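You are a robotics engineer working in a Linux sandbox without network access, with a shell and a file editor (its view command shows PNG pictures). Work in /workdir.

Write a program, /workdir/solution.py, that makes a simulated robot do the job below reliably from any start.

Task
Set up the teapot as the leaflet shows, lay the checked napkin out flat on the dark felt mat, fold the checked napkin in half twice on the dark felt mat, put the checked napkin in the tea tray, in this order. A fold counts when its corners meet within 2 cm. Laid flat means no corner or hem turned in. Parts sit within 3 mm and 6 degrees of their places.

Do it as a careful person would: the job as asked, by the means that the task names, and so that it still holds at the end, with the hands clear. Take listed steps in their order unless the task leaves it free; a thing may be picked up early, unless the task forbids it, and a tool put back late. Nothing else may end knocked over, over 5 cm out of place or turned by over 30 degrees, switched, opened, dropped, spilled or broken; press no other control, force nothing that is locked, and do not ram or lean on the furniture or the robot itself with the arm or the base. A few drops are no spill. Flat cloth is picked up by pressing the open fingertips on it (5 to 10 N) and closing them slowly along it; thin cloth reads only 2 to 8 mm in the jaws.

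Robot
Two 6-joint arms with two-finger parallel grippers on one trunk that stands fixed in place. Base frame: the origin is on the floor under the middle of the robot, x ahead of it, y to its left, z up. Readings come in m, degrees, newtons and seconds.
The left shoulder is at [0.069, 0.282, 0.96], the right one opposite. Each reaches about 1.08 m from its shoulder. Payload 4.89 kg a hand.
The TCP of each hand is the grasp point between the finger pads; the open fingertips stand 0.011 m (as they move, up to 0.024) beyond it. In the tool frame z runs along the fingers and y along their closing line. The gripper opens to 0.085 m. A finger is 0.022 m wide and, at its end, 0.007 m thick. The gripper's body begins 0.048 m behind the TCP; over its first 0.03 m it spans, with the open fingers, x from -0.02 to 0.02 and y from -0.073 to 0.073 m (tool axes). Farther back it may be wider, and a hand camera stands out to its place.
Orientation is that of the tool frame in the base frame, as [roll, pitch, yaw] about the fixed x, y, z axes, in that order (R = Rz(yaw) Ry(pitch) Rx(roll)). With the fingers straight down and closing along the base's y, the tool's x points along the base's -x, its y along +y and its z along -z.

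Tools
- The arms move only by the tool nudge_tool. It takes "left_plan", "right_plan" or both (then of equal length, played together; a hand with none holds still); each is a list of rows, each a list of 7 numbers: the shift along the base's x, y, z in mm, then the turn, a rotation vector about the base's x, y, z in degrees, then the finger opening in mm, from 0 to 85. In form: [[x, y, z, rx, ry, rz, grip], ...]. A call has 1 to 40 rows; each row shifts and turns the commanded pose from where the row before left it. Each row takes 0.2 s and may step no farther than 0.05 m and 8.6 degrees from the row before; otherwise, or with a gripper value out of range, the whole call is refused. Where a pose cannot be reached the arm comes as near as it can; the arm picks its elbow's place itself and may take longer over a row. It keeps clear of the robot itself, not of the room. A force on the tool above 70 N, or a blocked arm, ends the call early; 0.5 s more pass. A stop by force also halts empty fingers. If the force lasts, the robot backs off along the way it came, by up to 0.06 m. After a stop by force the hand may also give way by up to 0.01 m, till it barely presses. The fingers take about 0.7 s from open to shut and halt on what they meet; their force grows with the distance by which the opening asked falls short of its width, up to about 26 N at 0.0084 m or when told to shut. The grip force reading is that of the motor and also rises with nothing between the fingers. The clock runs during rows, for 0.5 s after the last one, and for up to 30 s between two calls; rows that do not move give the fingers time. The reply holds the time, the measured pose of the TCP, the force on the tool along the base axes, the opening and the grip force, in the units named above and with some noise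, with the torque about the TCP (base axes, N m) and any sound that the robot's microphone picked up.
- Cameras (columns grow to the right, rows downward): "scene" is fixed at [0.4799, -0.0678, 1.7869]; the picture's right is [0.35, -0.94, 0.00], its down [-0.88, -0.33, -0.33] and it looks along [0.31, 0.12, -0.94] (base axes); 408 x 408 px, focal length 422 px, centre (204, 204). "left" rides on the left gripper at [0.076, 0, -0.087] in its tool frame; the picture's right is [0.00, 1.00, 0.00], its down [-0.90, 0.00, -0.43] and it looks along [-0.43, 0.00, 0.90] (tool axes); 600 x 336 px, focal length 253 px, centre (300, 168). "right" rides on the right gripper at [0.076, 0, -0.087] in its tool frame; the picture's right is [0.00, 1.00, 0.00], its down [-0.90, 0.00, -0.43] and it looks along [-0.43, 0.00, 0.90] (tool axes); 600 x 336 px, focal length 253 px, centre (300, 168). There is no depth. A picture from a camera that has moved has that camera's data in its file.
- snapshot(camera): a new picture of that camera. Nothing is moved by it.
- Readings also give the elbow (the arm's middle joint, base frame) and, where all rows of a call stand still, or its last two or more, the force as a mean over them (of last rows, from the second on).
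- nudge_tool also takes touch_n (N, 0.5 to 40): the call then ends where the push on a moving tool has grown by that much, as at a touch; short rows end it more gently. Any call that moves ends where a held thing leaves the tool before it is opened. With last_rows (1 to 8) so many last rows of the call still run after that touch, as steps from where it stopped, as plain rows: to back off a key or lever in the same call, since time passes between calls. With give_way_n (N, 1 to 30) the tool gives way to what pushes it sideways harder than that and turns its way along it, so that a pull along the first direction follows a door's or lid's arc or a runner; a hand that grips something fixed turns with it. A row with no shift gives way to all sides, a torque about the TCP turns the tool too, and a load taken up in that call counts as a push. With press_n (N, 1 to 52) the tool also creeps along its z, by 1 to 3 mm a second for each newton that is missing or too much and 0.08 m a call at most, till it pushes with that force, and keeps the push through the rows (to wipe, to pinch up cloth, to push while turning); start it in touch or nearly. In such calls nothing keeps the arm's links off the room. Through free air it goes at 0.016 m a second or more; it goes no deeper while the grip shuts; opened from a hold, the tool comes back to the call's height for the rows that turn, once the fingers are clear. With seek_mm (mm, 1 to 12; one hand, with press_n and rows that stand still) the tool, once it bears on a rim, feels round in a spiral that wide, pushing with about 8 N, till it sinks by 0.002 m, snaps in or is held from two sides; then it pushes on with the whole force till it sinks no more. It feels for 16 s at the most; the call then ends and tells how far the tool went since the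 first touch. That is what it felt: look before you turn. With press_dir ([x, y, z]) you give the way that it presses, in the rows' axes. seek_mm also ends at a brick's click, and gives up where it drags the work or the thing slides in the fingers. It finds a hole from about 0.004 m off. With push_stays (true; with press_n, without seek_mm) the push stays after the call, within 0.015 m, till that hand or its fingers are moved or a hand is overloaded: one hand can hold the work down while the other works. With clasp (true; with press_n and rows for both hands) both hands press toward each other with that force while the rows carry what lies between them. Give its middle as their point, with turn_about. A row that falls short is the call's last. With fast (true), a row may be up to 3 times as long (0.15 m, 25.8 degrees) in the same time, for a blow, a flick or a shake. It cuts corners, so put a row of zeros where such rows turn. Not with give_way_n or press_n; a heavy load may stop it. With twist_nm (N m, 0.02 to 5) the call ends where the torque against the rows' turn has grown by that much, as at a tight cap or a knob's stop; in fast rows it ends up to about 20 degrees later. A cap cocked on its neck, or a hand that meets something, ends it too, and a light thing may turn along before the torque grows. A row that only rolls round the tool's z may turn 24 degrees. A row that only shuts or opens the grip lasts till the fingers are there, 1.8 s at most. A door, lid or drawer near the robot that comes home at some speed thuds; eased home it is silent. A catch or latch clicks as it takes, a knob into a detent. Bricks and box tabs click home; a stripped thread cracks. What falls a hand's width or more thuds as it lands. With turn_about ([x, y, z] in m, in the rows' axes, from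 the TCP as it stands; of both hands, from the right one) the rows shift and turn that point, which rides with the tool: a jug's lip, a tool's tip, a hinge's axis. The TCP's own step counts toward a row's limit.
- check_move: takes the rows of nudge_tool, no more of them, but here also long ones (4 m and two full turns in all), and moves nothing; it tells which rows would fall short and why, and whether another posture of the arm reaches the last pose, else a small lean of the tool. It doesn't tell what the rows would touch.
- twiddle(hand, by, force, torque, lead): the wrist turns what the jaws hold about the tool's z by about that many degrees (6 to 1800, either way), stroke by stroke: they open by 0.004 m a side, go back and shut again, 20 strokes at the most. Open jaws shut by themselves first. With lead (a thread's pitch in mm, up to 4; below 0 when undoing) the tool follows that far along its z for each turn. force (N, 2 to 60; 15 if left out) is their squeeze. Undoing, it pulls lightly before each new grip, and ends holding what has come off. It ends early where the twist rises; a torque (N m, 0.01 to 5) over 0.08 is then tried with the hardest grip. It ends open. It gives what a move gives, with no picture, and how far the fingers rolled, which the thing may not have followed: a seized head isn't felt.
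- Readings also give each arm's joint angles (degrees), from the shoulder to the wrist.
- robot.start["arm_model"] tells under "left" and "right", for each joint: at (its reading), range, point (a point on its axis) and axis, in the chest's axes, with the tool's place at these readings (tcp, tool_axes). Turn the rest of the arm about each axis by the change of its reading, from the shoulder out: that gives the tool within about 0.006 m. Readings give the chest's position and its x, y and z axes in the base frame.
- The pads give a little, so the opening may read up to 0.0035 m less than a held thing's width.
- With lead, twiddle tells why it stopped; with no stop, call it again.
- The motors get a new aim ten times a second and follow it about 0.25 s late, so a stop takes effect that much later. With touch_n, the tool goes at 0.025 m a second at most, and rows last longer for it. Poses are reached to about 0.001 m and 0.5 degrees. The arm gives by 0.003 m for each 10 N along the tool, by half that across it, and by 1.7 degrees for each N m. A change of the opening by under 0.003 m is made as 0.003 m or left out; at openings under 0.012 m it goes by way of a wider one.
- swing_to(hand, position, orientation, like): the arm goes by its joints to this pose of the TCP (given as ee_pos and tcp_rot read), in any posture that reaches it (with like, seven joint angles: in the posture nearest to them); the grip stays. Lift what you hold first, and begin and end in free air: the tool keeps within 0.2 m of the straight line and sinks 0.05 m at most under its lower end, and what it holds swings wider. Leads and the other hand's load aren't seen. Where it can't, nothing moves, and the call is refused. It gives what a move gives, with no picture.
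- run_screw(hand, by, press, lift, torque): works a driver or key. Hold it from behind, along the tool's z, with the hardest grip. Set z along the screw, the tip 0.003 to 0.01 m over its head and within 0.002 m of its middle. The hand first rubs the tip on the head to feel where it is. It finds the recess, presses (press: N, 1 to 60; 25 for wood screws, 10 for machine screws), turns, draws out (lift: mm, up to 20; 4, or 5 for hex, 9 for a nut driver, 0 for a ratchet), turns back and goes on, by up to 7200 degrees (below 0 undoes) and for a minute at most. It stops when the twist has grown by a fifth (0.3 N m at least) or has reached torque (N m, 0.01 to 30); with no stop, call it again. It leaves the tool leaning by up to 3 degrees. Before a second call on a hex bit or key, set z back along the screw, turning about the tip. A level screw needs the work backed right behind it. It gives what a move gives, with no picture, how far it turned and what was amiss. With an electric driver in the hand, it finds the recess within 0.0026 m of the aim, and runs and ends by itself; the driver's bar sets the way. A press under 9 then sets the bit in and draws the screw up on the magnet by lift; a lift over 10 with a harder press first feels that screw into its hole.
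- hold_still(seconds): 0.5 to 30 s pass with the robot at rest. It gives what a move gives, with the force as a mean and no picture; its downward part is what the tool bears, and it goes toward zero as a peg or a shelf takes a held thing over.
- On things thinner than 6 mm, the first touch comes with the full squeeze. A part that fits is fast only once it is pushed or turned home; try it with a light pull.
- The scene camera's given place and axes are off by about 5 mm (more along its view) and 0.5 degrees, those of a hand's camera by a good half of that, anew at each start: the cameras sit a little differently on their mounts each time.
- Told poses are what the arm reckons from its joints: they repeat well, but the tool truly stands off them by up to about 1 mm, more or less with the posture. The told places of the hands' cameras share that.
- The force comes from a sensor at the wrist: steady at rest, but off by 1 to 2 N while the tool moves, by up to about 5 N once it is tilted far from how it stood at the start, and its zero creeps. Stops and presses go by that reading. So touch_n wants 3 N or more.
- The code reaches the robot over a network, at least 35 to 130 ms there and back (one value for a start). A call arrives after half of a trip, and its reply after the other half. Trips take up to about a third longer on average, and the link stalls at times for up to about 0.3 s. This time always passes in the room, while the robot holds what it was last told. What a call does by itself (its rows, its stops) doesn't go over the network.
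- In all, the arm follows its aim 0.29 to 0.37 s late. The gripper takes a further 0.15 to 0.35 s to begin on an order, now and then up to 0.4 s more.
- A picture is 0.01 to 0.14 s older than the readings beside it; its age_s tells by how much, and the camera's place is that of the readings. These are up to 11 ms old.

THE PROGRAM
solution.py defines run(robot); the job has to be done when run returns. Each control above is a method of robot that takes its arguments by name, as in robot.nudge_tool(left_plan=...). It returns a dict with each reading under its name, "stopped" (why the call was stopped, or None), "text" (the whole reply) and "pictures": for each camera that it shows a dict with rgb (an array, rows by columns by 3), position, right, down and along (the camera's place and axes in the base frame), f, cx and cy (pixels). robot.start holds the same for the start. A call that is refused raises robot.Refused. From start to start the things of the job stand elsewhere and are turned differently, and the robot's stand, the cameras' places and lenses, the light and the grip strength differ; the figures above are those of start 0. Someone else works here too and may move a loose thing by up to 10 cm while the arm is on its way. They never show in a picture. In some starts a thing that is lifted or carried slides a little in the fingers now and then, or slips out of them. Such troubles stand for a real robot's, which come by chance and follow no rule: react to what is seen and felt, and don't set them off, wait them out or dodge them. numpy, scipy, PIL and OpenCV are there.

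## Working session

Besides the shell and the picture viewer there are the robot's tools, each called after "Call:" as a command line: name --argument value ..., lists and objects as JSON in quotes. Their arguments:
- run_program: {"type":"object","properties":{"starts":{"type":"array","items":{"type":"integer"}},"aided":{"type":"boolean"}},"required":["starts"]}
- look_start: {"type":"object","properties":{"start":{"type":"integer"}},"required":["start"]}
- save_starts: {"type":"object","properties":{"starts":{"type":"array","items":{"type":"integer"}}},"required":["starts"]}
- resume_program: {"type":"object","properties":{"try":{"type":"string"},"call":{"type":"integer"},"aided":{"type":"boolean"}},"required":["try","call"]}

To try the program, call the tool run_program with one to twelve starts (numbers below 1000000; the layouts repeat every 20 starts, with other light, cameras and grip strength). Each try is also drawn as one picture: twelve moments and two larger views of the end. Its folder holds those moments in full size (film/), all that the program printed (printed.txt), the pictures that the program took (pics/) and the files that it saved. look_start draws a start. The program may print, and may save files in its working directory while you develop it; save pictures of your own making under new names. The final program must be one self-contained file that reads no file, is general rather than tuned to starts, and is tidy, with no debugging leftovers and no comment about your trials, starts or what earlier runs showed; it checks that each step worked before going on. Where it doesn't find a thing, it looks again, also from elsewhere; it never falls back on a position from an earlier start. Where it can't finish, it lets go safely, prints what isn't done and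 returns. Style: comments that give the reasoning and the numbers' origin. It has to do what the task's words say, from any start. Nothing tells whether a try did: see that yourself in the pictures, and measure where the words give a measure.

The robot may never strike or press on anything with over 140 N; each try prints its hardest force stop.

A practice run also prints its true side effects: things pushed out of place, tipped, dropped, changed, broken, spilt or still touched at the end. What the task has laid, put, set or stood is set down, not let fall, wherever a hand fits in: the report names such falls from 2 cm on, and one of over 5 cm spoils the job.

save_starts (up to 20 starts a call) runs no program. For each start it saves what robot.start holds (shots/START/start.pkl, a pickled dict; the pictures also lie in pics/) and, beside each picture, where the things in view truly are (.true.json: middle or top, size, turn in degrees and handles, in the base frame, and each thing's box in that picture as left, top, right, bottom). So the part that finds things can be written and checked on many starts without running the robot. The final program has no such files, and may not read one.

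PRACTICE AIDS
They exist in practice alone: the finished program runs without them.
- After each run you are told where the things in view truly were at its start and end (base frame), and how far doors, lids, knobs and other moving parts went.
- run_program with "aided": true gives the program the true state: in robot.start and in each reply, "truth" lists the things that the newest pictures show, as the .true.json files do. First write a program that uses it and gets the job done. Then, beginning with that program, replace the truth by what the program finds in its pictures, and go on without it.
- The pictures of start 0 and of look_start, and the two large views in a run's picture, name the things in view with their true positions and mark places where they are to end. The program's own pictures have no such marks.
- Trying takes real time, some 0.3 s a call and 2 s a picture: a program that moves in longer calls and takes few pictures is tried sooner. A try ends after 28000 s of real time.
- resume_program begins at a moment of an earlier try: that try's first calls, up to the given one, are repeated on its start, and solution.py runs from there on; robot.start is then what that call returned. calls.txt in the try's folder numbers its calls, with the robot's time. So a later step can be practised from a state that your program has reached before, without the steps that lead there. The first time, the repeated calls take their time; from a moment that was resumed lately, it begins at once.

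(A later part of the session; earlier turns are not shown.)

```bash
cd /workdir/dev; cat p6_napkin.py
```

```text
# ---------------------------------------------------------------- handling the napkin

class Setback(Exception):
    """The napkin got away or does not lie as it should; it is put down and looked at anew."""


def tips(hand):
    return hand.pose.out((0, 0, tip_reach(hand.opening)))


def tilted(pose, degrees, yaw):
    """A shut tool's pose swung about its fingertips, so that they point `degrees` more toward `yaw`."""
    tip = pose.out((0, 0, tip_reach(0)))
    R = turned(-degrees * toward(yaw + 90)) @ pose.R
    return Pose(tip - tip_reach(0) * R[:, 2], R)


def reachable(hand, poses):
    """The first of the poses that the hand reaches with 15 mm to spare, else the nearest."""
    return max(poses, key=lambda pose: min(hand.slack(pose), 15 * MM))


class Napkin:
    """Flattens, folds and stows the napkin.

    A grip on cloth bears under 3 N, so nothing is pulled taut by force: the hands keep to
    distances that the cloth is known to span.
    """

    def __init__(self, table):
        self.table, self.rig = table, table.rig
        self.left, self.right = self.hands = table.rig.hands
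        self.mat = table.place[MAT]
        # Which way the open side of the first fold faces, so that both hands reach for both folds.
        self.slant = 49 - 68 * self.mat.p[1]

    # -- looking

    def sheet(self, view, middle, radius, hand=None):
        low = np.maximum(middle[:2] - radius, (self.table.front, -np.inf))
        high = np.minimum(middle[:2] + radius, (self.mat.p[0] + (MAT_HALF + 70) * MM, np.inf))
        return Sheet(view, low, high, self.table.ground(middle, hand) + 2 * MM)

    def find(self):
        """Where the napkin lies, from the scene camera or else from the hands' cameras."""
        self.table.park()
        sheet = self.sheet(self.table.scene(), self.mat.p, 0.75)
        for aside in (0, 0.35, -0.3):
            if not sheet.found:
                sheet = self.look(self.mat.p + (0, aside, 0))
        if not sheet.found:
            raise Stuck("the napkin is not to be seen")
        return sheet.middle

    def look(self, middle, height=0.44, hand=None):
        """The napkin from above; the fingers leave 0.8 times the camera's height free."""
        def pose(lean):
            eye = at(middle, self.mat.p[2] + height) - height * np.tan(np.radians(16 + lean)) * toward(0)
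            return tool(eye - tool((0, 0, 0), 0, lean).out(CAMERA.p), 0, lean)

        if hand is None:
            hand = max(self.hands, key=lambda hand: hand.slack(pose(0)))
            self.table.park(*(other for other in self.hands if other is not hand))
        hand.grip = OPEN
        self.table.travel(hand, reachable(hand, map(pose, (-8, 0, 10, 20))))
        hand.set_grip(OPEN)
        sheet = self.sheet(hand.view(), middle, 0.35, hand)
        seen("look", sheet)
        return sheet

    def survey(self):
        sheet = self.look(self.find())
        if not sheet.found:
            raise Setback("the napkin is not where it was")
        return sheet

    # -- gripping

    def holds(self, hand):
        """Empty jaws read 0, a pinched single layer about 2 mm."""
        return hand.grip == 0 and hand.opening > 1.0

    def on_cloth(self, hand, point, span, yaw, lean):
        """The pose with the fingertips round `point` and their lowest edge on what the cloth lies on."""
        return tips_at(at(point, self.table.ground(point, hand) + 11 * MM * abs(np.sin(np.radians(lean)))), span, yaw, lean)

    def lower(self, poses):
        """Brings the fingertips to 4 mm over their places, from where press_n takes over."""
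        self.rig.go({hand: [pose.raised(max(hand.pose.p[2] - pose.p[2], 0.05)), pose.raised(0.04)]
                     for hand, pose in poses.items()})
        self.rig.go({hand: [pose.raised(4 * MM)] for hand, pose in poses.items()}, speed=0.08, rest=1)

    def pinch_pose(self, hand, point, yaw, span):
        """The most upright pose with the open fingertips round `point` that the hand reaches, or None."""
        azimuth = heading(point - hand.base) + 10 * hand.side
        yaw = azimuth + np.clip(wrap(yaw - azimuth), -150, 150)  # the wrist's stop
        away = 1 if abs(yaw - azimuth) < 90 else -1
        for lean in range(0, 31, 5):
            pose = self.on_cloth(hand, point, span, yaw, away * lean)
            if hand.reaches(pose, pose.raised(0.08)) and \
                    self.table.clearance(pose.out(gripper_points(span)), self.table.posts()) > 3 * MM:
                return pose
        return None

    def pinch(self, poses, span, press=7.0, still=None):
        """Presses the open fingertips on the cloth and closes them along it.

        `still` gives for a hand the direction of the finger that is to stay where it is. The
        last 17 mm are closed lifted: fingers that rub on the felt never reach their full squeeze.
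        """
        self.rig.set_grips({hand: span for hand in poses})
        self.lower(poses)
        snap("touch", *(hand.name for hand in poses))
        widths = np.linspace(span, 17, int((span - 17) / 4) + 1)
        plans = {}
        for hand, pose in poses.items():
            drift = unit(at(pose.R[:, 1], 0)) * np.sign(pose.R[:, 1] @ still[hand]) * np.linalg.norm(still[hand]) if still else np.zeros(3)
            plans[hand] = [[0] * 6 + [span]] * 5 + [[*drift * (widths[0] - widths[1]) / 2, 0, 0, 0, width]
                                                    for width in widths[1:]] + [[0] * 6 + [17]] * 3
            hand.grip = 0
        self.rig.nudge(plans, press_n=press, press_dir=[0, 0, -1])
        self.rig.nudge({hand: [[0, 0, 4, 0, 0, 0, 17], [0] * 6 + [17]] for hand in poses})
        self.shut(*poses)
        return all(self.holds(hand) for hand in poses)

    def unpinch(self, hands, span):
        """A pinch played backward: it spreads the ridge out again."""
        self.rig.nudge({hand: [[0] * 7] * 5 + [[0] * 6 + [width] for width in (*range(13, span, 4), span, span)]
                        for hand in hands}, press_n=4, press_dir=[0, 0, -1])
        for hand in hands:
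            hand.grip = span
        self.rig.go({hand: [backed(hand.pose, 0.06)] for hand in hands}, speed=0.1)

    def shut(self, *hands):
        for _ in range(2):  # a call ends early when one of two hands comes up empty
            if not self.rig.nudge({hand: [[0] * 7] for hand in hands}):
                break
        note("shut", [(hand.name, round(hand.opening, 1), self.rig.reading[hand.name + "_gripper_force"]) for hand in hands])

    def take_corner(self, hand, corner, slack=None):
        """Pinches a corner into a ridge along its diagonal, after a look from close by.

        `slack` points along a hem that the other hand holds: the finger on that side stays put.
        """
        for span, inset, press in ((42, 34, 7), (50, 44, 9), (42, 30, 10)):
            pose = self.pinch_pose(hand, corner.p + inset * MM * corner.inward, heading(corner.inward), span)
            if pose is None:
                break
            hand.set_grip(OPEN)
            self.table.travel(hand, pose.raised(0.08))
            sheet = self.sheet(hand.view(), corner.p, 0.12, hand)
            seen("close", sheet)
            near = [other for other in sheet.corners() if apart(other.p, corner.p) < 0.03] if sheet.found else []
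            if near:
                corner = max(near, key=lambda other: other.score - apart(other.p, corner.p) / 0.03)
            elif sheet.values(sheet.mask, (corner.p + inset * MM * corner.inward)[None])[0] < 0.5:
                break
            pose = self.pinch_pose(hand, corner.p + inset * MM * corner.inward, heading(corner.inward), span) or pose
            if self.pinch({hand: pose}, span, press, None if slack is None else {hand: unit(slack)}):
                return corner
            self.let_go(hand)
        raise Setback("a corner could not be pinched up")

    def carry(self, paths, speed=0.12, **how):
        """Moves the hands that hold the napkin, and makes sure that they still do."""
        for hand, path in paths.items():
            if not hand.reaches(*path, spare=0):
                note("REACH", hand.name, [round(hand.slack(p), 3) for p in path])
        stopped = self.rig.go(paths, speed=speed, rest=1, **how)
        if stopped or not all(self.holds(hand) for hand in paths):
            note("lost", stopped, [hand.opening for hand in self.hands])
            raise Setback("the napkin slipped")

    def let_go(self, *hands, opening=40):
        self.rig.nudge({hand: [[0] * 6 + [width] for width in (*range(14, opening, 7), opening, opening)] for hand in hands})
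        for hand in hands:
            hand.grip = opening
        self.rig.go({hand: [backed(hand.pose, 0.06)] for hand in hands}, speed=0.08)

    def put_down(self):
        """Sets down whatever the hands still hold, over the mat's left half, and lets go."""
        holding = [hand for hand in self.hands if self.holds(hand)]
        idle = [hand for hand in self.hands if hand not in holding]
        if idle:
            self.let_go(*idle)
            self.table.park(*idle)
        for hand in holding if len(holding) == 1 and tips(holding[0])[2] > self.mat.p[2] + 0.03 else ():
            low = tips_at(at(self.mat.p + (-0.08, 0.06, 0), self.table.level[hand] + 0.02), 0, yaw_and_swing(hand.pose)[0])
            hand.go(low.moved(0.04 * toward(0)).raised(max(hand.pose.p[2] - low.p[2], 0.2)), low, speed=0.12)
        if len(holding) == 2:
            self.rig.go({hand: [hand.pose.raised(min(0, self.mat.p[2] + 0.02 - tips(hand)[2]))] for hand in holding}, speed=0.08)
        if holding:
            self.let_go(*holding)

    # -- laying it flat

    def drag(self, poses, shifts, press):
        """Presses the fingertips on the cloth and draws them along, all hands in step. The pads
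        grip the cloth better than what lies under it does, so it goes along until it is taut."""
        self.lower(poses)
        count = int(max(np.linalg.norm(shift) for shift in shifts.values()) / (8 * MM)) + 4
        rest = {hand: [[0] * 6 + [hand.grip]] for hand in poses}
        self.rig.nudge({hand: rest[hand] * 5 + [[*at(shift, 0) / MM / count, 0, 0, 0, hand.grip]] * count + rest[hand]
                        for hand, shift in shifts.items()}, press_n=press, press_dir=[0, 0, -1])
        snap("drag", *(hand.name for hand in poses))
        self.rig.go({hand: [hand.pose.raised(0.05)] for hand in poses}, speed=0.1)

    def stroke(self, lines):
        """Draws the shut fingertips along each hand's line."""
        poses = {}
        for hand, line in lines.items():
            for lean in range(0, 46, 5):
                poses[hand], end = (self.on_cloth(hand, point, 0, heading(line[1] - hand.base), lean) for point in line)
                if hand.reaches(poses[hand], end, poses[hand].raised(0.05), end.raised(0.05)):
                    break
            hand.grip = 0
        self.drag(poses, {hand: end - start for hand, (start, end) in lines.items()}, 4)

    def is_flat(self, sheet):
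        """A full square with four true corners, on the mat; a turned-in hem or corner leaves a gap."""
        corners = sheet.square()
        ring = (np.array([corners[k].p[:2] for k in (0, 1, 3, 2)]) / MM).astype(np.float32)
        gap = max(cv2.pointPolygonTest(ring, tuple(point), True) for point in sheet.outline[::3, :2] / MM) * MM
        shortest = np.linalg.norm(ring - np.roll(ring, 1, 0), axis=1).min() * MM
        inside = np.abs(self.mat.into(sheet.outline)[:, :2]).max() < MAT_HALF * MM
        note("flat?", sheet.share, shortest, gap, inside, [round(c.score, 2) for c in corners], sheet.cut.sum())
        return sheet.share > 0.972 and shortest > NAPKIN - 7 * MM and gap < 8 * MM and inside \
            and all(corner.true for corner in corners)

    def flatten(self):
        for attempt in range(3):
            sheet = self.survey()
            if sheet.share < 0.6 or attempt > 0:
                self.take_hem(sheet)
                self.lay()
                sheet = self.look(self.mat.p)
            for way in (-1, 1) * 3:
                if not sheet.found or sheet.share < 0.55:
                    break
                if self.is_flat(sheet):
                    return sheet
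                sheet = self.look(self.smooth(sheet, way))
        raise Stuck("the napkin does not lie flat")

    def smooth(self, sheet, way):
        """Draws the near (-1) or the far (1) corners out to where those of a flat napkin would be.
        What trails comes out smooth; a hem that is turned under unrolls by half of the way drawn."""
        corners = sheet.square()
        near, far = corners[:2], corners[2:]
        led = far if way > 0 else near
        across = sum(left.p - right.p for left, right in (near, far))
        along = sum(b.p - a.p for a, b in zip(near, far))
        yaw = np.clip((heading(along) + heading(across) - 90) / 2, -6, 6)
        extent = np.ptp(sheet.outline @ toward(yaw))
        lack = max(NAPKIN - min(extent, *(apart(a.p, b.p) for a, b in zip(near, far))), 0)
        hem = np.mean([corner.p for corner in led], axis=0)
        middle = hem + way * (2 * lack + 0.012 - NAPKIN / 2) * toward(yaw) - self.mat.p
        frame = upright(at(self.mat.p + np.clip(middle, (-0.034, -0.025, 0), (0.025, 0.025, 0)), sheet.z), yaw)
        lines = {}
        for hand, corner in zip(self.hands, led):
            start = corner.p + 0.024 * unit(corner.inward + unit(sheet.middle - corner.p))
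            goal = frame.out((way * (NAPKIN / 2 - 0.017), hand.side * (NAPKIN / 2 - 0.016), 0))
            lines[hand] = start, goal
        note("smooth", way, yaw, lack, frame.p, [b - a for a, b in lines.values()], [c.score for c in corners])
        self.stroke(lines)
        return frame.p

    def gets_at(self, hand, corner):
        return self.pinch_pose(hand, corner.p + 0.034 * corner.inward, heading(corner.inward), 42) is not None

    def farthest(self, hand, near, *held):
        """Looks round `near` for the corner that lies farthest from the held points."""
        sheet = self.look(near, 0.34, hand)
        if not sheet.found:
            raise Setback("the napkin is not where it was laid")
        return sheet.extreme(np.min([np.linalg.norm((sheet.outline - point)[:, :2], axis=1) for point in held], axis=0))

    def take_hem(self, sheet):
        """Gets two neighbouring corners of a crumpled napkin into the hands.

        Drawn out by one corner it makes a kite, whose tail is the opposite corner. Hung from
        both it makes a triangle, whose tip is a neighbour of each.
        """
        left, right = self.hands
        corners = [corner for corner in sheet.corners() if self.gets_at(left, corner)]
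        if not corners:
            self.fetch(sheet)
        self.table.park(right)
        # What sticks out farthest is more often a corner than a fold.
        self.take_corner(left, max(corners, key=lambda corner: corner.score + apart(corner.p, sheet.middle) / 0.3))
        self.draw_out()
        head = tips(left)
        tail = self.farthest(right, head - 0.29 * toward(90), head)
        self.carry({left: [left.pose.moved(-0.02 * toward(90))]})
        tail = self.take_corner(right, tail)
        self.hang(0, min(apart(tail.p, head) - 0.02, 0.3), [(-0.05, 0.22, 10), (0.1, 0.24, 25)],
                  [(0.08, 0.19, 25), (0.01, 0.13, 15), (-0.11, 0.04, 0), (-0.15, 0.012, 0)])
        ends = tips(left), tips(right)
        self.let_go(left)
        tip = self.farthest(left, np.mean(ends, axis=0) + 0.13 * toward(0), *ends)
        self.carry({right: [right.pose.moved(0.015 * unit(at(tip.p - ends[1], 0)))]})
        self.take_corner(left, tip, ends[1] - tip.p)

    def fetch(self, sheet):
        """Brings the napkin onto the mat from where the left hand cannot get at it."""
        inner = ndimage.distance_transform_edt(sheet.mask)
        point = sheet.points(np.argwhere(inner == inner.max()))[0]
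        for hand in self.right, self.left:
            pose = self.pinch_pose(hand, point, heading(point - hand.base), 55)
            if pose:
                self.table.park(*(other for other in self.hands if other is not hand))
                self.table.travel(hand, pose.raised(0.08))
                if self.pinch({hand: pose}, 55):
                    self.carry({hand: [hand.pose.moved((-0.05, 0, 0.25))]})
                raise Setback("the napkin lay out of reach")
        raise Stuck("no hand reaches the napkin")

    def draw_out(self):
        """Hangs the napkin from the left hand and lays it along the table's front, its head to the left."""
        hand = self.left

        def pose(y, height, tilt):
            point = (self.table.front + 0.13, hand.base[1] + y, self.table.level[hand] + height)
            return tips_at(point, 0, -90, tilt)

        start = hand.pose
        self.carry({hand: [start.raised(0.08), between(start, pose(-0.3, 0.4, 0), [0.6])[0].raised(0.15), pose(-0.52, 0.4, 20)]})
        self.carry({hand: [pose(-0.5, 0.36, 20), pose(-0.36, 0.27, 20), pose(-0.17, 0.05, 20), pose(-0.08, 0.015, 20)]})

    def hang(self, splay, spacing, *legs):
        """Lifts the napkin with both hands and takes it through the stops of `legs`: x from the
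        mat's middle, height, and how far the fingers tilt away from the robot at the least.

        splay: by how much the pinched ridges point toward the robot rather than at each other.
        """
        def pose(hand, x, height, least):
            point = at(self.mat.p + (x, hand.side * spacing / 2, 0), self.table.level[hand] + height)
            return reachable(hand, (tilted(tips_at(point, 0, -hand.side * (90 + splay)), tilt, 0) for tilt in range(least, 70, 5)))

        inward = unit(at(tips(self.right) - tips(self.left), 0)) * 0.008
        self.carry({hand: [hand.pose.moved(hand.side * inward + 0.06 * UP)] for hand in self.hands}, speed=0.08)
        for leg in legs:
            self.carry({hand: [pose(hand, *stop) for stop in leg] for hand in self.hands})
            snap("hang", "scene", "right")

    def lay(self):
        """With the fingers nearly level the pinched ridges point down, and the napkin hangs open."""
        self.hang(45, min(apart(tips(self.left), tips(self.right)) + 0.01, 0.21), [(-0.05, 0.2, 30), (-0.13, 0.31, 65)],
                  [(-0.15, 0.26, 65), (-0.06, 0.18, 60), (0.08, 0.04, 35), (0.12, 0.012, 25)])
        self.let_go(*self.hands, opening=22)

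    # -- folding

    def drape(self, middle, yaw):
        """Lifts the ridge that the hands hold, so that the two halves hang against each other, and
        lays them round `middle`, trailing toward `yaw`."""
        ends = [tips(hand) for hand in self.hands]
        bar = upright(np.mean(ends, axis=0), heading(ends[0] - ends[1]) - 90)
        holds = {hand: bar.inverse() @ hand.pose.raised(bar.p[2] - end[2]) for hand, end in zip(self.hands, ends)}

        def pose(hand, place, x, height, least):
            frame = upright(at(place.p, self.table.level[hand]), place.yaw)
            return reachable(hand, (frame @ Pose((x, 0, height), turned([0, -tilt, 0])) @ holds[hand]
                                    for tilt in range(least, 61, 5)))

        def through(place, *stops):
            self.carry({hand: [pose(hand, place, *stop) for stop in stops] for hand in self.hands}, speed=0.1)

        through(bar, (0, 0.06, 0))
        through(upright((bar.p + middle) / 2, (bar.yaw + yaw) / 2), (0.02, 0.16, 15))
        through(upright(middle, yaw), (0.125, 0.15, 40))
        snap("drape", "scene")
        through(upright(middle, yaw), (0.115, 0.12, 45), (0.005, 0.025, 50), (-0.05, 0.01, 50))
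        self.slip_out(*self.hands)

    def slip_out(self, *hands):
        """The lower fingers lie under the fold: they stay down while the jaws open, then slide out."""
        for hand in hands:
            hand.grip = 16
        self.rig.go({hand: [hand.pose.raised(6 * MM)] for hand in hands}, rest=4)
        self.rig.go({hand: [backed(hand.pose, 0.04)] for hand in hands}, speed=0.05)
        self.rig.go({hand: [hand.pose.raised(0.07)] for hand in hands})

    def folded(self, middle, length, width, height):
        """Looks at the folded napkin. Layers that are off by d widen its outline by d / 2 or more."""
        sheet = self.look(middle, height)
        if not sheet.found or sheet.cut.any():
            sheet = self.survey()
        frame, half = sheet.box()
        note("folded?", half * 2, sheet.share, frame.yaw, frame.p)
        if not np.all(np.abs(2 * half - (width, length) - 4 * MM) < 14 * MM) or sheet.share < 0.93 * length * width / NAPKIN ** 2:
            raise Setback("the corners do not meet")
        return sheet

    def fold_once(self, sheet):
        """Pinches the middles of the side hems. The fold is laid aslant, so that the hands can
        stand side by side along the next one."""
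        corners = np.array([corner.p for corner in sheet.square()])
        ends = (corners[:2] + corners[2:]) / 2
        poses = {hand: self.pinch_pose(hand, end + 0.018 * unit(other - end), heading(other - end), 45)
                 for hand, end, other in zip(self.hands, ends, ends[::-1])}
        for hand, pose in poses.items():
            self.table.travel(hand, pose.raised(0.1))
        if not self.pinch(poses, 45):
            raise Setback("a hem could not be pinched up")
        middle = self.mat.p + (-0.02, 0.02 - 0.05 * self.mat.p[1], 0)
        self.drape(middle, self.slant)
        return self.folded(middle, NAPKIN, NAPKIN / 2, 0.36)

    def on_edge(self, hand, point, yaw, span, lean, inset):
        """The pose that puts the fingertips' lowest edge `inset` inside the napkin's edge near
        `point`, after a look from close by."""
        edge = upright(point, yaw)
        pose = self.on_cloth(hand, edge.out((inset + 11 * MM * np.cos(np.radians(lean)), 0, 0)), span, yaw, lean)
        hand.set_grip(OPEN)
        self.table.travel(hand, reachable(hand, (tilted(backed(pose, 0.06), tilt, 0) for tilt in range(0, 21, 5))))
        close = self.sheet(hand.view(), point, 0.06, hand)
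        seen("close", close)
        x, y, _ = edge.into(close.outline).T if close.found else np.zeros((3, 0))
        under = (np.abs(x) < 0.018) & (np.abs(np.abs(y) - span * MM / 2) < 0.006)
        if not under.any():
            raise Setback("the napkin is not where it was")
        note("edge", hand.name, np.percentile(x[under], [0, 50, 100]) / MM)
        return pose.moved(np.median(x[under]) * edge.R[:, 0])

    def fold_twice(self, sheet):
        """Fingertips on top move only the top layer. So that is first drawn back a little; then
        the left fingertips bear on the lower layer's hem, and the top layer rides along."""
        frame, half = sheet.box()
        across = frame.R[:, 0] * np.sign(frame.R[:, 0] @ toward(self.slant))
        fold, hem = frame.p - half[0] * across, frame.p + half[0] * across
        for back, inset in (12, -1), (7, -2), (5, -3):
            pose = self.pinch_pose(self.right, fold + 0.035 * across, heading(across), 70)
            self.table.park(self.left)
            self.right.set_grip(70)
            self.table.travel(self.right, pose.raised(0.05))
            self.drag({self.right: pose}, {self.right: -back * MM * across}, 3)
            poses = {self.right: self.on_edge(self.right, fold, heading(across), 48, 10, 1 * MM),
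                     self.left: self.on_edge(self.left, hem, heading(-across), 48, 13, inset * MM)}
            # A ridge of one layer reads 2.0 mm, one of two layers 2.8 mm or more.
            if self.pinch(poses, 48, press=5) and self.left.opening > 2.5:
                snap("f2", "left", "right")
                # The nearer to the robot's middle line, the better both hands reach.
                middle = self.mat.p - (0, 0.045 + 0.3 * self.mat.p[1], 0)
                self.drape(middle, 0)
                return self.folded(middle, NAPKIN / 2, NAPKIN / 2, 0.3)
            snap("f2no", "left", "right")
            self.unpinch(self.hands, 48)
        raise Setback("the two layers could not be pinched up together")

    # -- into the tray

    def take_fold(self, sheet, depth):
        """Turns the fold's edge up between the jaws, which so hold all four layers as they lie.

        The near finger runs along the felt until it is `depth` mm past the edge. The far one stays
        6 mm up: if it bore on the fold, that would lie flat and pass under the near one.
        """
        hand, span, tilt = self.right, 32, 11
        frame = upright(sheet.box()[0].p, wrap(sheet.box()[0].yaw, 90))
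        x, y, _ = frame.into(sheet.outline).T
        edge = x[np.abs(y - 0.02) < 0.012].min()  # toward the loose corners, where the layers can shift
        inset = span / 2 - 6
        point = at(frame.out((edge + inset * MM, 0.02, 0)), self.table.level[hand] + 4.5 * MM)
        pose = tips_at(point, span, frame.yaw - 90, 0, tilt)
        self.table.park(self.left)
        hand.set_grip(span)
        self.table.travel(hand, pose.raised(0.05))
        hand.go(pose.raised(4 * MM), speed=0.08, rest=1)
        self.rig.nudge({hand: [[0] * 6 + [span]] * 6}, press_n=3, press_dir=[0, 0, -1])
        way = (depth - inset) * frame.R[:, 0]
        self.rig.nudge({hand: [[0, 0, 0.3, 0, 0, 0, span], [*0.6 * way, 0, 0, 0, 13], [0] * 6 + [13]]})
        snap("nip", "right")
        self.rig.nudge({hand: [[*0.4 * way + 0.3 * UP, 0, 0, 0, 0], [0] * 7]})
        hand.grip = 0
        self.shut(hand)
        snap("nip", "right")
        return self.holds(hand)

    def stow(self, sheet):
        """Draws the napkin round and over the tray's rim by its fold. The loose corners trail all
        the way, so none gets turned under."""
        hand, tray = self.right, self.table.place[TRAY].p
        for depth in 15, 18, 22:
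            if self.take_fold(sheet, depth):
                break
            hand.go(hand.pose.raised(0.06), speed=0.08)
            sheet = self.folded(sheet.middle, NAPKIN / 2, NAPKIN / 2, 0.3)
        else:
            raise Setback("the folded napkin could not be taken up")
        start = tips(hand)

        def stop(origin, x, y, height, yaw):
            return tips_at(at(origin + (x, y, 0), self.table.ground(tray, hand) + height), 0, yaw - 90, 0, 40)

        self.carry({hand: [stop(start, -0.012, 0, 0.007, 0)]}, speed=0.06)
        self.carry({hand: [stop(start, -0.035, -0.01, 0.014, 8), stop(start, -0.055, -0.06, 0.02, 35),
                           stop(tray, -0.105, 0.15, 0.04, 75)]}, speed=0.06)
        snap("stow", "right")
        self.carry({hand: [stop(tray, -0.09, 0.03, 0.035, 90), stop(tray, -0.085, -0.025, 0.025, 92),
                           stop(tray, -0.085, -0.052, 0.009, 92)]}, speed=0.06)
        self.slip_out(hand)
        self.folded(tray + (-0.07, 0, 0), NAPKIN / 2, NAPKIN / 2, 0.28)

    def finish(self):
        for _ in range(8):
            try:
                return self.stow(self.fold_twice(self.fold_once(self.flatten())))
            except Setback as setback:
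                print("starting on the napkin again:", setback)
                self.put_down()
        raise Stuck("the napkin is not folded and in the tray")
```

```bash
cd /workdir/dev; cat cx.py last.sh show.sh looks.sh log.sh mont.py; ls ../runs | tail -30
```

```text
def st(rig, label): print(label, "w %.1f %.1f" % (rig.left.opening, rig.right.opening), "gf", rig.reading["left_gripper_force"], rig.reading["right_gripper_force"], rig.reading["stopped"], "t", rig.reading["time_s"])
def pinch(table, spots, span=45, press=7, name=None, end=17, up=4.0):
    """spots: {hand: (middle point, yaw, lean, drift)}; drift: unit vector along which the hand follows one finger"""
    rig = table.rig
    if any(abs(h.grip - span) > 1 for h in spots): rig.set_grips({h: span for h in spots})
    g = {h: tips_at(at(p, table.ground(p, h) + 0.011 * abs(np.sin(np.radians(lean)))), span, yaw, lean) for h, (p, yaw, lean, _) in spots.items()}
    for h in g:
        if not h.reaches(g[h], g[h].raised(0.06), spare=0): print("REACH", h.name, h.slack(g[h]))
    rig.go({h: [h.pose.raised(max(0, 0.83 - h.pose.p[2])), g[h].raised(0.06)] for h in g})
    rig.go({h: [g[h].raised(0.005)] for h in g}, speed=0.1, rest=1)
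    rig.go({h: [g[h].raised(0.004)] for h in g}, speed=0.02)
    for h in g:
        print("off", h.name, (h.pose.p - g[h].raised(0.004).p) / MM)
        if name: shot(rig, h.name, name + "a" + h.name[0])
    ws = list(np.linspace(span, end, int(round((span - end) / 4)) + 1))
    rig.nudge({h: [[0] * 6 + [span]] * 5 + [[*(np.array(spots[h][3]) * (a - b) / 2), 0, 0, 0, b] for a, b in zip(ws, ws[1:])] + [[0] * 6 + [end]] * 3 for h in g}, press_n=press, press_dir=[0, 0, -1])
    rig.nudge({h: [[0, 0, up, 0, 0, 0, end], [0] * 6 + [end]] for h in g})
    print("F", [h.force[2] for h in g])
    rig.nudge({h: [[0] * 7] for h in g})
    for h in g:
        h.grip = 0
        if name: shot(rig, h.name, name + "b" + h.name[0])
    st(rig, "pinched")
def unpinch(table, outs, span=45, press=4, still=1.0, step=4):
    rig = table.rig
    ws = [0] + list(np.arange(13, span + 0.1, step))
    rig.nudge({h: [[0] * 7] * 4 + [[*(unit(o) * (b - a) / 2 * still), 0, 0, 0, b] for a, b in zip(ws, ws[1:])] + [[0] * 6 + [ws[-1]]] * 2 for h, o in outs.items()}, press_n=press, press_dir=[0, 0, -1])
    for h in outs: h.grip = ws[-1]
def top_view(table, hand, point, name, h=0.2):
    hand.set_grip(85)
    hand.go(tool(at(point, 0.743 + h) + (0.02, 0, 0), 0, -12), rest=1)
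    return nap(table.rig, name, hand.name)
def pair(table, frame, *P, yaw=-90, lean=0, hands=None, **kw):
    """P: (x, z, half, tilt) in the frame; left hand's yaw, the right one mirrored"""
    rig = table.rig
    def one(h, x, z, half, tilt):
        R = turned([0, -tilt, 0]) @ tool((0, 0, 0), yaw * h.side, lean).R
        return upright(at(frame.p, table.level[h]), frame.yaw) @ Pose(np.array((x, h.side * half, z)) - tip_reach(0) * R[:, 2], R)
    paths = {h: [one(h, *p) for p in P] for h in hands or rig.hands}
    for h in paths:
        if not h.reaches(*paths[h], spare=0): print("REACH", h.name, [round(h.slack(p), 3) for p in paths[h]])
    r = rig.go(paths, **kw)
    for h in paths:
        if np.linalg.norm(h.pose.p - paths[h][-1].p) > 0.004: print("SHORT", h.name, (h.pose.p - paths[h][-1].p) / MM)
    return r
def slip_out(table, hands, opening=16):
    rig = table.rig
    for h in hands: h.grip = opening
    rig.go({h: [h.pose.raised(opening / 2 * MM * abs(h.pose.R[2, 1]))] for h in hands}, rest=4)
    rig.go({h: [backed(h.pose, 0.04)] for h in hands}, speed=0.05)
    rig.go({h: [h.pose.raised(0.06)] for h in hands})
def begin(robot):
    table = load_state(robot, "/workdir/runs/009_start1/state.pkl"); rig = table.rig
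    for h in rig.hands: h.grip = min(85, round(h.opening))
    return table, rig, rig.left, rig.right
O = np.zeros(3)
def tips(h): return h.pose.out((0, 0, tip_reach(h.opening)))
class Bar:
    def __init__(self, table, hands, yaw):
        self.table, self.rig = table, table.rig
        self.frame = upright(np.mean([tips(h) for h in hands], 0), yaw)
        self.holds = {h: self.frame.inverse() @ h.pose for h in hands}
    def level(self):
        for h, p in self.holds.items():
            p.p[2] -= p.out((0, 0, tip_reach(0)))[2]
    def poses(self, h, place, P):
        return [upright(at(place.p, self.table.level[h]), place.yaw) @ Pose((x, 0, z), turned([0, -tilt, 0])) @ self.holds[h] for x, z, tilt in P]
    def go(self, place, *P, **kw):
        paths = {h: self.poses(h, place, P) for h in self.holds}
        for h in paths:
            if not h.reaches(*paths[h], spare=0): print("REACH", h.name, [round(h.slack(p), 3) for p in paths[h]])
        r = self.rig.go(paths, **kw)
        for h in paths:
            if np.linalg.norm(h.pose.p - paths[h][-1].p) > 0.004: print("SHORT", h.name, (h.pose.p - paths[h][-1].p) / MM, self.rig.reading["text"][:300])
        return r
def clamp(table, hand, p, yaw, lean, span, z, name=None):
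    hand.set_grip(span)
    g = tips_at(at(p, table.ground(p, hand) + z), 10, yaw, lean)
    hand.go(backed(g, 0.06), rest=1)
    if name: shot(table.rig, hand.name, name + "0")
    hand.go(g, speed=0.08, rest=1); print("off", (hand.pose.p - g.p) / MM)
    if name: shot(table.rig, hand.name, name + "a")
    table.rig.nudge({hand: [[0] * 6 + [w] for w in np.arange(span, 12, -6)] + [[0] * 7]}); hand.grip = 0
    if name: shot(table.rig, hand.name, name + "b")
    st(table.rig, "clamped")
def spread(t):
    K = np.array(t["own_corners"]); return max(np.linalg.norm(a - b) for a in K for b in K)
#!/bin/bash
# last.sh scale cols : montage of the newest run
d=$(ls -d /workdir/runs/* | tail -1); cd $d; date; python /workdir/dev/mont.py /workdir/v/a.png ${1:-1} ${2:-5} $(ls [0-9][0-9]*.png | head -${3:-30})
#!/bin/bash
# show.sh run from to scale cols : montage of numbered pictures
cd /workdir/runs/$1
python /workdir/dev/mont.py /workdir/v/${6:-a}.png ${4:-0.7} ${5:-7} $(ls [0-9]*.png | awk -v a=$2 -v b=$3 '{n=$0+0; if (n>=a && n<=b) print n, $0}' | sort -n | cut -d' ' -f2)
#!/bin/bash
# looks.sh run pattern scale cols [out] [from] [to]
cd /workdir/runs/$1
python /workdir/dev/mont.py /workdir/v/${5:-a}.png ${3:-0.55} ${4:-9} $(ls [0-9]*.png | grep -E "$2" | awk -v a=${6:-0} -v b=${7:-999} '{n=$0+0; if (n>=a && n<=b) print n, $0}' | sort -n | cut -d' ' -f2)
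#!/bin/bash
# log.sh run from to : compact log between numbered pictures
awk -v a=$2 -v b=$3 '/^[0-9]+[a-z]/{n=$1+0} n>=a && n<=b' /workdir/runs/$1/printed.txt | sed -E 's/np.float64\(([-0-9.]{1,5})[0-9]*\)/\1/g; s/array//g; s/, /,/g; s/ +/ /g' | grep -vE "${4:-^xxx}" | cut -c1-170
#!/usr/bin/env python3
"""mont.py out.png scale cols [-r] files..."""
import sys, cv2, numpy as np, os
out, sc, cols = sys.argv[1], float(sys.argv[2]), int(sys.argv[3])
fs = sys.argv[4:]; rot = '-r' in fs; fs=[f for f in fs if f!='-r']
ims=[]
for f in fs:
    im=cv2.imread(f)
    if rot and im.shape[1]==600: im=cv2.rotate(im,cv2.ROTATE_180)
    im=cv2.resize(im,None,fx=sc,fy=sc,interpolation=cv2.INTER_CUBIC if sc>1 else cv2.INTER_AREA)
    cv2.putText(im,os.path.basename(f)[:-4],(5,16),0,0.5,(0,255,255),1)
    ims.append(im)
H=max(i.shape[0] for i in ims); W=max(i.shape[1] for i in ims)
rows=(len(ims)+cols-1)//cols
M=np.zeros((rows*H,cols*W,3),np.uint8)
for k,i in enumerate(ims): M[k//cols*H:k//cols*H+i.shape[0],k%cols*W:k%cols*W+i.shape[1]]=i
cv2.imwrite(out,M)
047_start1
048_start1
049_start1
050_start1
051_start1
052_start1
053_start1
054_start1
055_start1
056_start1
057_start1
058_start1
059_start1
060_start1
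061_start1
062_start1
063_start1
064_start1
065_start0
065_start10
065_start11
065_start13
065_start14
065_start15
065_start2
065_start3
065_start4
065_start5
065_start7
065_start8
```

```bash
cd /workdir/runs; sed -E 's/np.float64\(([-0-9.]{1,6})[0-9]*\)/\1/g; s/array//g; s/ +/ /g' 065_start7/printed.txt | cut -c1-200 | head -30; echo; sed -E 's/np.float64\(([-0-9.]{1,6})[0-9]*\)/\1/g; s/array//g; s/ +/ /g' 065_start8/printed.txt | cut -c1-200 | head -90; ls 065_start8 065_start8/pics | head -80
```

```text
cal left 0.95 [0.0005 0.0002 0.0023] [([ 0.828 , -0.0424, 0.7673]), ([ 0.8285, -0.0317, 0.7662])] -0.049 0.047
cal right 0.889 [-0.002 0.0014 0.0051] [([ 0.8279, -0.0612, 0.7423]), ([ 0.8279, -0.0591, 0.7421])] -0.061 0.032
measure warmer [ 0.9707 -0.36 0.7473] 0.0 0.101 0.915
warmer [ 0.9708 -0.36 0.7473] -0.062 [0.5613 0.1954]
measure tealight glass None 0.55
measure tealight glass None 0.55
measure tealight glass None 0.55
measure tealight glass None 0.55
measure tealight glass None 0.55
measure tealight glass None 0.55
measure tealight glass None 0.55
measure tealight glass None 0.55
STUCK Stuck('the tealight glass is not to be found')

cal left 0.944 [ 0.0005 -0.001 -0.0054] [([ 0.8275, -0.0315, 0.7418]), ([ 0.8272, -0.0321, 0.7424])] -0.02 0.035
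cal right 0.961 [ 0.0002 0.0019 -0.0013] [([ 0.8274, -0.0322, 0.7422]), ([ 0.8281, -0.0318, 0.7417])] 0.007 0.029
measure warmer [ 0.9703 -0.3603 0.7467] -0.0 0.195 0.906
warmer [ 0.9705 -0.3602 0.7467] -0.247 [0.5207 0.1434]
measure tealight glass [ 0.6702 -0.046 0.743 ] -0.0 0.488 0.922
take tealight glass right 31.468 0 45.9 None
refit tealight glass [ 0.0721 -0.0847 1.191 ] -0.001 0.896 0.826
refit tealight glass [-0.0579 0.0794 0.0258] -0.001 0.212 0.886
insert tealight glass gap 0.754 tilt 0.492 slack 0.01
refit tealight glass [-0.4358 -0.094 0.8343] -0.0 0.773 0.88
sits tealight glass [-0.4358 -0.094 0.8343] 0 0.773
measure tealight [ 0.8294 -0.0699 0.7434] -0.002 0.693 0.833
take tealight right 24.255 0 37.5 None
refit tealight [0.2316 0.1587 0.3126] -0.0 0.27 0.887
refit tealight [ 0.0739 0.0884 -0.1543] -0.017 2.075 0.968
insert tealight gap 1.172 tilt 0.132 slack 0.019
refit tealight [ 0.802 -0.8091 -1.425 ] -0.002 1.311 0.924
sits tealight [ 0.802 -0.8091 -1.425 ] 0 1.311
measure warmer cross [0.7485 0.0645 0.7422] -0.263 0.723 1.0
take warmer cross right -0.263 0 3.9 None
refit warmer cross [-0.0013 -0.177 -0.2813] -0.736 0.301 1.0
refit warmer cross [-0.0018 -0.628 -0.3795] 0.406 0.913 0.917
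insert warmer cross gap 7.13 tilt 0.164 slack 0.027
refit warmer cross [0.0079 0.7301 0.3255] -0.093 0.533 0.917
insert warmer cross gap 7.662 tilt 0.222 slack 0.028
refit warmer cross [ 0.0008 -0.0314 0.465 ] -0.004 0.324 1.0
insert warmer cross gap 7.973 tilt 0.495 slack 0.029
refit warmer cross [ 0.0024 -0.0471 0.4236] -0.08 0.374 1.0
insert warmer cross gap 8.731 tilt 0.366 slack 0.033
refit warmer cross [0.0029 0.2549 0.4065] 0.324 0.579 1.0
insert warmer cross gap 8.97 tilt 0.216 slack 0.034
refit warmer cross [ 0.0025 -0.139 0.4576] -0.164 0.515 1.0
insert warmer cross gap 9.275 tilt 0.248 slack 0.036
refit warmer cross [ 2.7807 -1.6045 2.2232] 0.327 0.761 0.956
sits warmer cross [ 2.7807 -1.6045 2.2232] 0.327 0.761
refit warmer cross [-0.2045 0.0315 -0.0533] -0.038 0.954 0.956
take warmer cross right 0.041 0 3.9 None
refit warmer cross [ 0.0007 -0.3595 -0.4596] 0.137 0.403 0.917
refit warmer cross [ 0.0055 -0.1769 -0.4279] -0.211 0.864 0.833
insert warmer cross gap 0.942 tilt 0.269 slack 0.026
refit warmer cross [1.3992 0.3142 1.2183] -0.139 0.468 0.872
sits warmer cross [1.3992 0.3142 1.2183] 0.139 0.468
measure teapot [0.9284 0.0777 0.7435] 158.05 0.981 0.932
take teapot left -21.616 5 6.3 None
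refit teapot [-0.2006 -0.5921 0.74 ] 0.629 1.211 0.907
refit teapot [-3.5508 -1.7772 1.7886] 0.126 1.382 0.767
measure teapot [ 0.8246 -0.0125 0.7442] -169.486 1.786 0.863
measure teapot [ 0.8237 -0.0138 0.7441] -168.883 0.511 0.901
take teapot right 28.047 0 6.3 None
refit teapot [0.2984 0.0198 0.9997] -1.084 2.148 0.89
refit teapot [ 0.2402 -1.0766 -0.1625] -0.25 1.555 0.817
insert teapot gap 6.963 tilt 0.192 slack 0.012
refit teapot [ 1.5673 -0.268 0.9875] 0.46 1.014 0.858
insert teapot gap 7.381 tilt 0.327 slack 0.009
refit teapot [1.9099 0.9135 0.7681] -0.285 1.755 0.83
insert teapot gap 7.088 tilt 0.354 slack 0.002
refit teapot [0.7481 0.635 1.783 ] 0.614 1.301 0.872
insert teapot gap 7.831 tilt 0.208 slack -0.001
refit teapot [3.2213 1.6602 0.4698] 0.52 2.664 0.817
insert teapot gap 6.938 tilt 2.18 slack -0.015
refit teapot [1.8992 1.4284 2.2702] -0.203 4.145 0.811
insert teapot gap 8.329 tilt 3.657 slack -0.022
refit teapot [-2.4096 2.0838 2.6774] -0.496 2.005 0.559
sits teapot [-2.4096 2.0838 2.6774] 0.496 2.005
refit teapot [-4.9168 -3.4005 6.265 ] 1.376 1.126 0.866
take teapot right 3.89 5 6.3 None
refit teapot [-0.5403 0.6629 -0.3231] -1.135 0.524 0.858
refit teapot [-0.038 0.0546 -0.0224] 0.039 0.123 0.87
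insert teapot gap 6.131 tilt 0.129 slack 0.02
refit teapot [ 1.0159 -1.1092 2.731 ] 0.105 0.894 0.859
insert teapot gap 8.338 tilt 0.178 slack 0.017
refit teapot [ 0.0893 -2.3659 1.2597] 0.132 1.676 0.834
insert teapot gap 8.131 tilt 0.181 slack 0.016
refit teapot [-0.5369 -1.9875 0.8478] -0.287 2.066 0.848
insert teapot gap 7.837 tilt 0.604 slack 0.021
refit teapot [ 0.4494 -2.3576 1.5132] 0.155 1.804 0.838
insert teapot gap 8.041 tilt 0.469 slack 0.019
refit teapot [-0.7843 -2.409 1.142 ] 0.244 1.885 0.83
insert teapot gap 8.151 tilt 0.409 slack 0.023
refit teapot [ 1.9443 -2.5389 4.3902] -0.263 0.791 0.641
sits teapot [ 1.9443 -2.5389 4.3902] 0.263 0.791
refit teapot [-1.2051 -0.8487 4.3507] -0.11 1.018 0.869
take teapot right 3.582 5 6.9 None
refit teapot [-0.4483 0.261 0.5522] -1.37 0.429 0.861
refit teapot [-0.015 0.069 -0.0028] 0.038 0.742 0.86
insert teapot gap 6.594 tilt 0.372 slack 0.019
refit teapot [ 1.4348 -1.3768 2.0883] 0.432 0.903 0.887
insert teapot gap 7.911 tilt 0.248 slack 0.016
refit teapot [ 0.1038 -1.1125 0.6253] -0.082 0.988 0.866
insert teapot gap 8.074 tilt 0.255 slack 0.015
065_start8:
calls.txt
film
film.png
pics
printed.txt
solution.py

065_start8/pics:
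000_left.json
000_left.png
000_right.json
000_right.png
000_scene.json
000_scene.png
002_scene.json
002_scene.png
004_left.json
004_left.png
007_left.json
007_left.png
011_right.json
011_right.png
013_right.json
013_right.png
016_scene.json
016_scene.png
019_right.json
019_right.png
021_scene.json
021_scene.png
025_right.json
025_right.png
031_right.json
031_right.png
034_right.json
034_right.png
045_right.json
045_right.png
047_scene.json
047_scene.png
051_right.json
051_right.png
059_right.json
059_right.png
062_right.json
062_right.png
072_right.json
072_right.png
075_scene.json
075_scene.png
079_right.json
079_right.png
088_right.json
088_right.png
091_right.json
091_right.png
099_right.json
099_right.png
107_right.json
107_right.png
114_right.json
114_right.png
122_right.json
122_right.png
130_right.json
130_right.png
139_right.json
139_right.png
142_right.json
142_right.png
151_right.json
151_right.png
155_right.json
155_right.png
165_right.json
165_right.png
167_scene.json
167_scene.png
170_left.json
```

```bash
cd /workdir/runs/065_start8/pics; python /workdir/dev/mont.py /workdir/v/a.png 0.8 3 -r 079_right.png 088_right.png 091_right.png 099_right.png 107_right.png 130_right.png 139_right.png 142_right.png 151_right.png 155_right.png 165_right.png; cd ../../065_start7/pics; python /workdir/dev/mont.py /workdir/v/b.png 0.8 3 -r 002_scene.png 004_left.png 007_left.png 011_right.png 013_right.png 019_right.png; sed -n 85,170p ../../065_start8/calls.txt | cut -c1-200
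```

```text
85 141.5 s nudge_tool
86 143.0 s nudge_tool
87 144.2 s nudge_tool
88 144.3 s snapshot
89 145.3 s nudge_tool
90 146.4 s nudge_tool
91 147.6 s nudge_tool
92 148.7 s nudge_tool
93 150.2 s nudge_tool
94 151.4 s nudge_tool
95 151.4 s snapshot
96 152.5 s nudge_tool
97 153.7 s nudge_tool
98 154.8 s nudge_tool
99 156.0 s nudge_tool
100 157.3 s nudge_tool
101 158.5 s nudge_tool
102 158.6 s snapshot
103 159.6 s nudge_tool
104 160.8 s nudge_tool
105 161.9 s nudge_tool
106 163.1 s nudge_tool
107 164.4 s nudge_tool
108 165.6 s nudge_tool
109 165.7 s snapshot
110 166.8 s nudge_tool
111 168.3 s nudge_tool
112 169.4 s nudge_tool
113 170.8 s nudge_tool
114 172.5 s nudge_tool
115 173.9 s nudge_tool
116 175.2 s nudge_tool
117 175.3 s snapshot
118 177.1 s nudge_tool
119 178.1 s nudge_tool
120 178.1 s snapshot
121 179.4 s nudge_tool
122 180.5 s nudge_tool
123 181.7 s nudge_tool
124 182.9 s nudge_tool
125 184.4 s nudge_tool
126 186.2 s nudge_tool
127 187.5 s nudge_tool
128 187.6 s snapshot
129 189.8 s nudge_tool
130 190.8 s nudge_tool
131 190.8 s snapshot
132 192.2 s nudge_tool
133 193.3 s nudge_tool
134 194.5 s nudge_tool
135 195.7 s nudge_tool
136 198.0 s nudge_tool
137 199.6 s nudge_tool
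138 200.9 s nudge_tool
139 202.3 s nudge_tool
140 202.4 s snapshot
141 206.0 s nudge_tool
142 206.1 s snapshot
143 209.0 s nudge_tool
144 212.8 s nudge_tool
145 212.9 s snapshot
146 214.3 s nudge_tool
147 215.5 s nudge_tool
148 216.6 s nudge_tool
149 217.8 s nudge_tool
150 219.4 s nudge_tool
151 221.1 s nudge_tool
152 222.3 s nudge_tool
153 222.4 s snapshot
154 225.0 s nudge_tool
155 227.4 s nudge_tool
156 228.7 s nudge_tool
157 230.1 s nudge_tool
158 230.2 s snapshot
159 234.4 s nudge_tool
160 234.5 s snapshot
161 236.4 s nudge_tool
162 240.0 s nudge_tool
163 240.1 s snapshot
164 242.1 s nudge_tool
165 243.0 s nudge_tool
166 243.1 s snapshot
167 244.7 s nudge_tool
168 245.8 s nudge_tool
169 247.0 s nudge_tool
170 248.1 s nudge_tool
```

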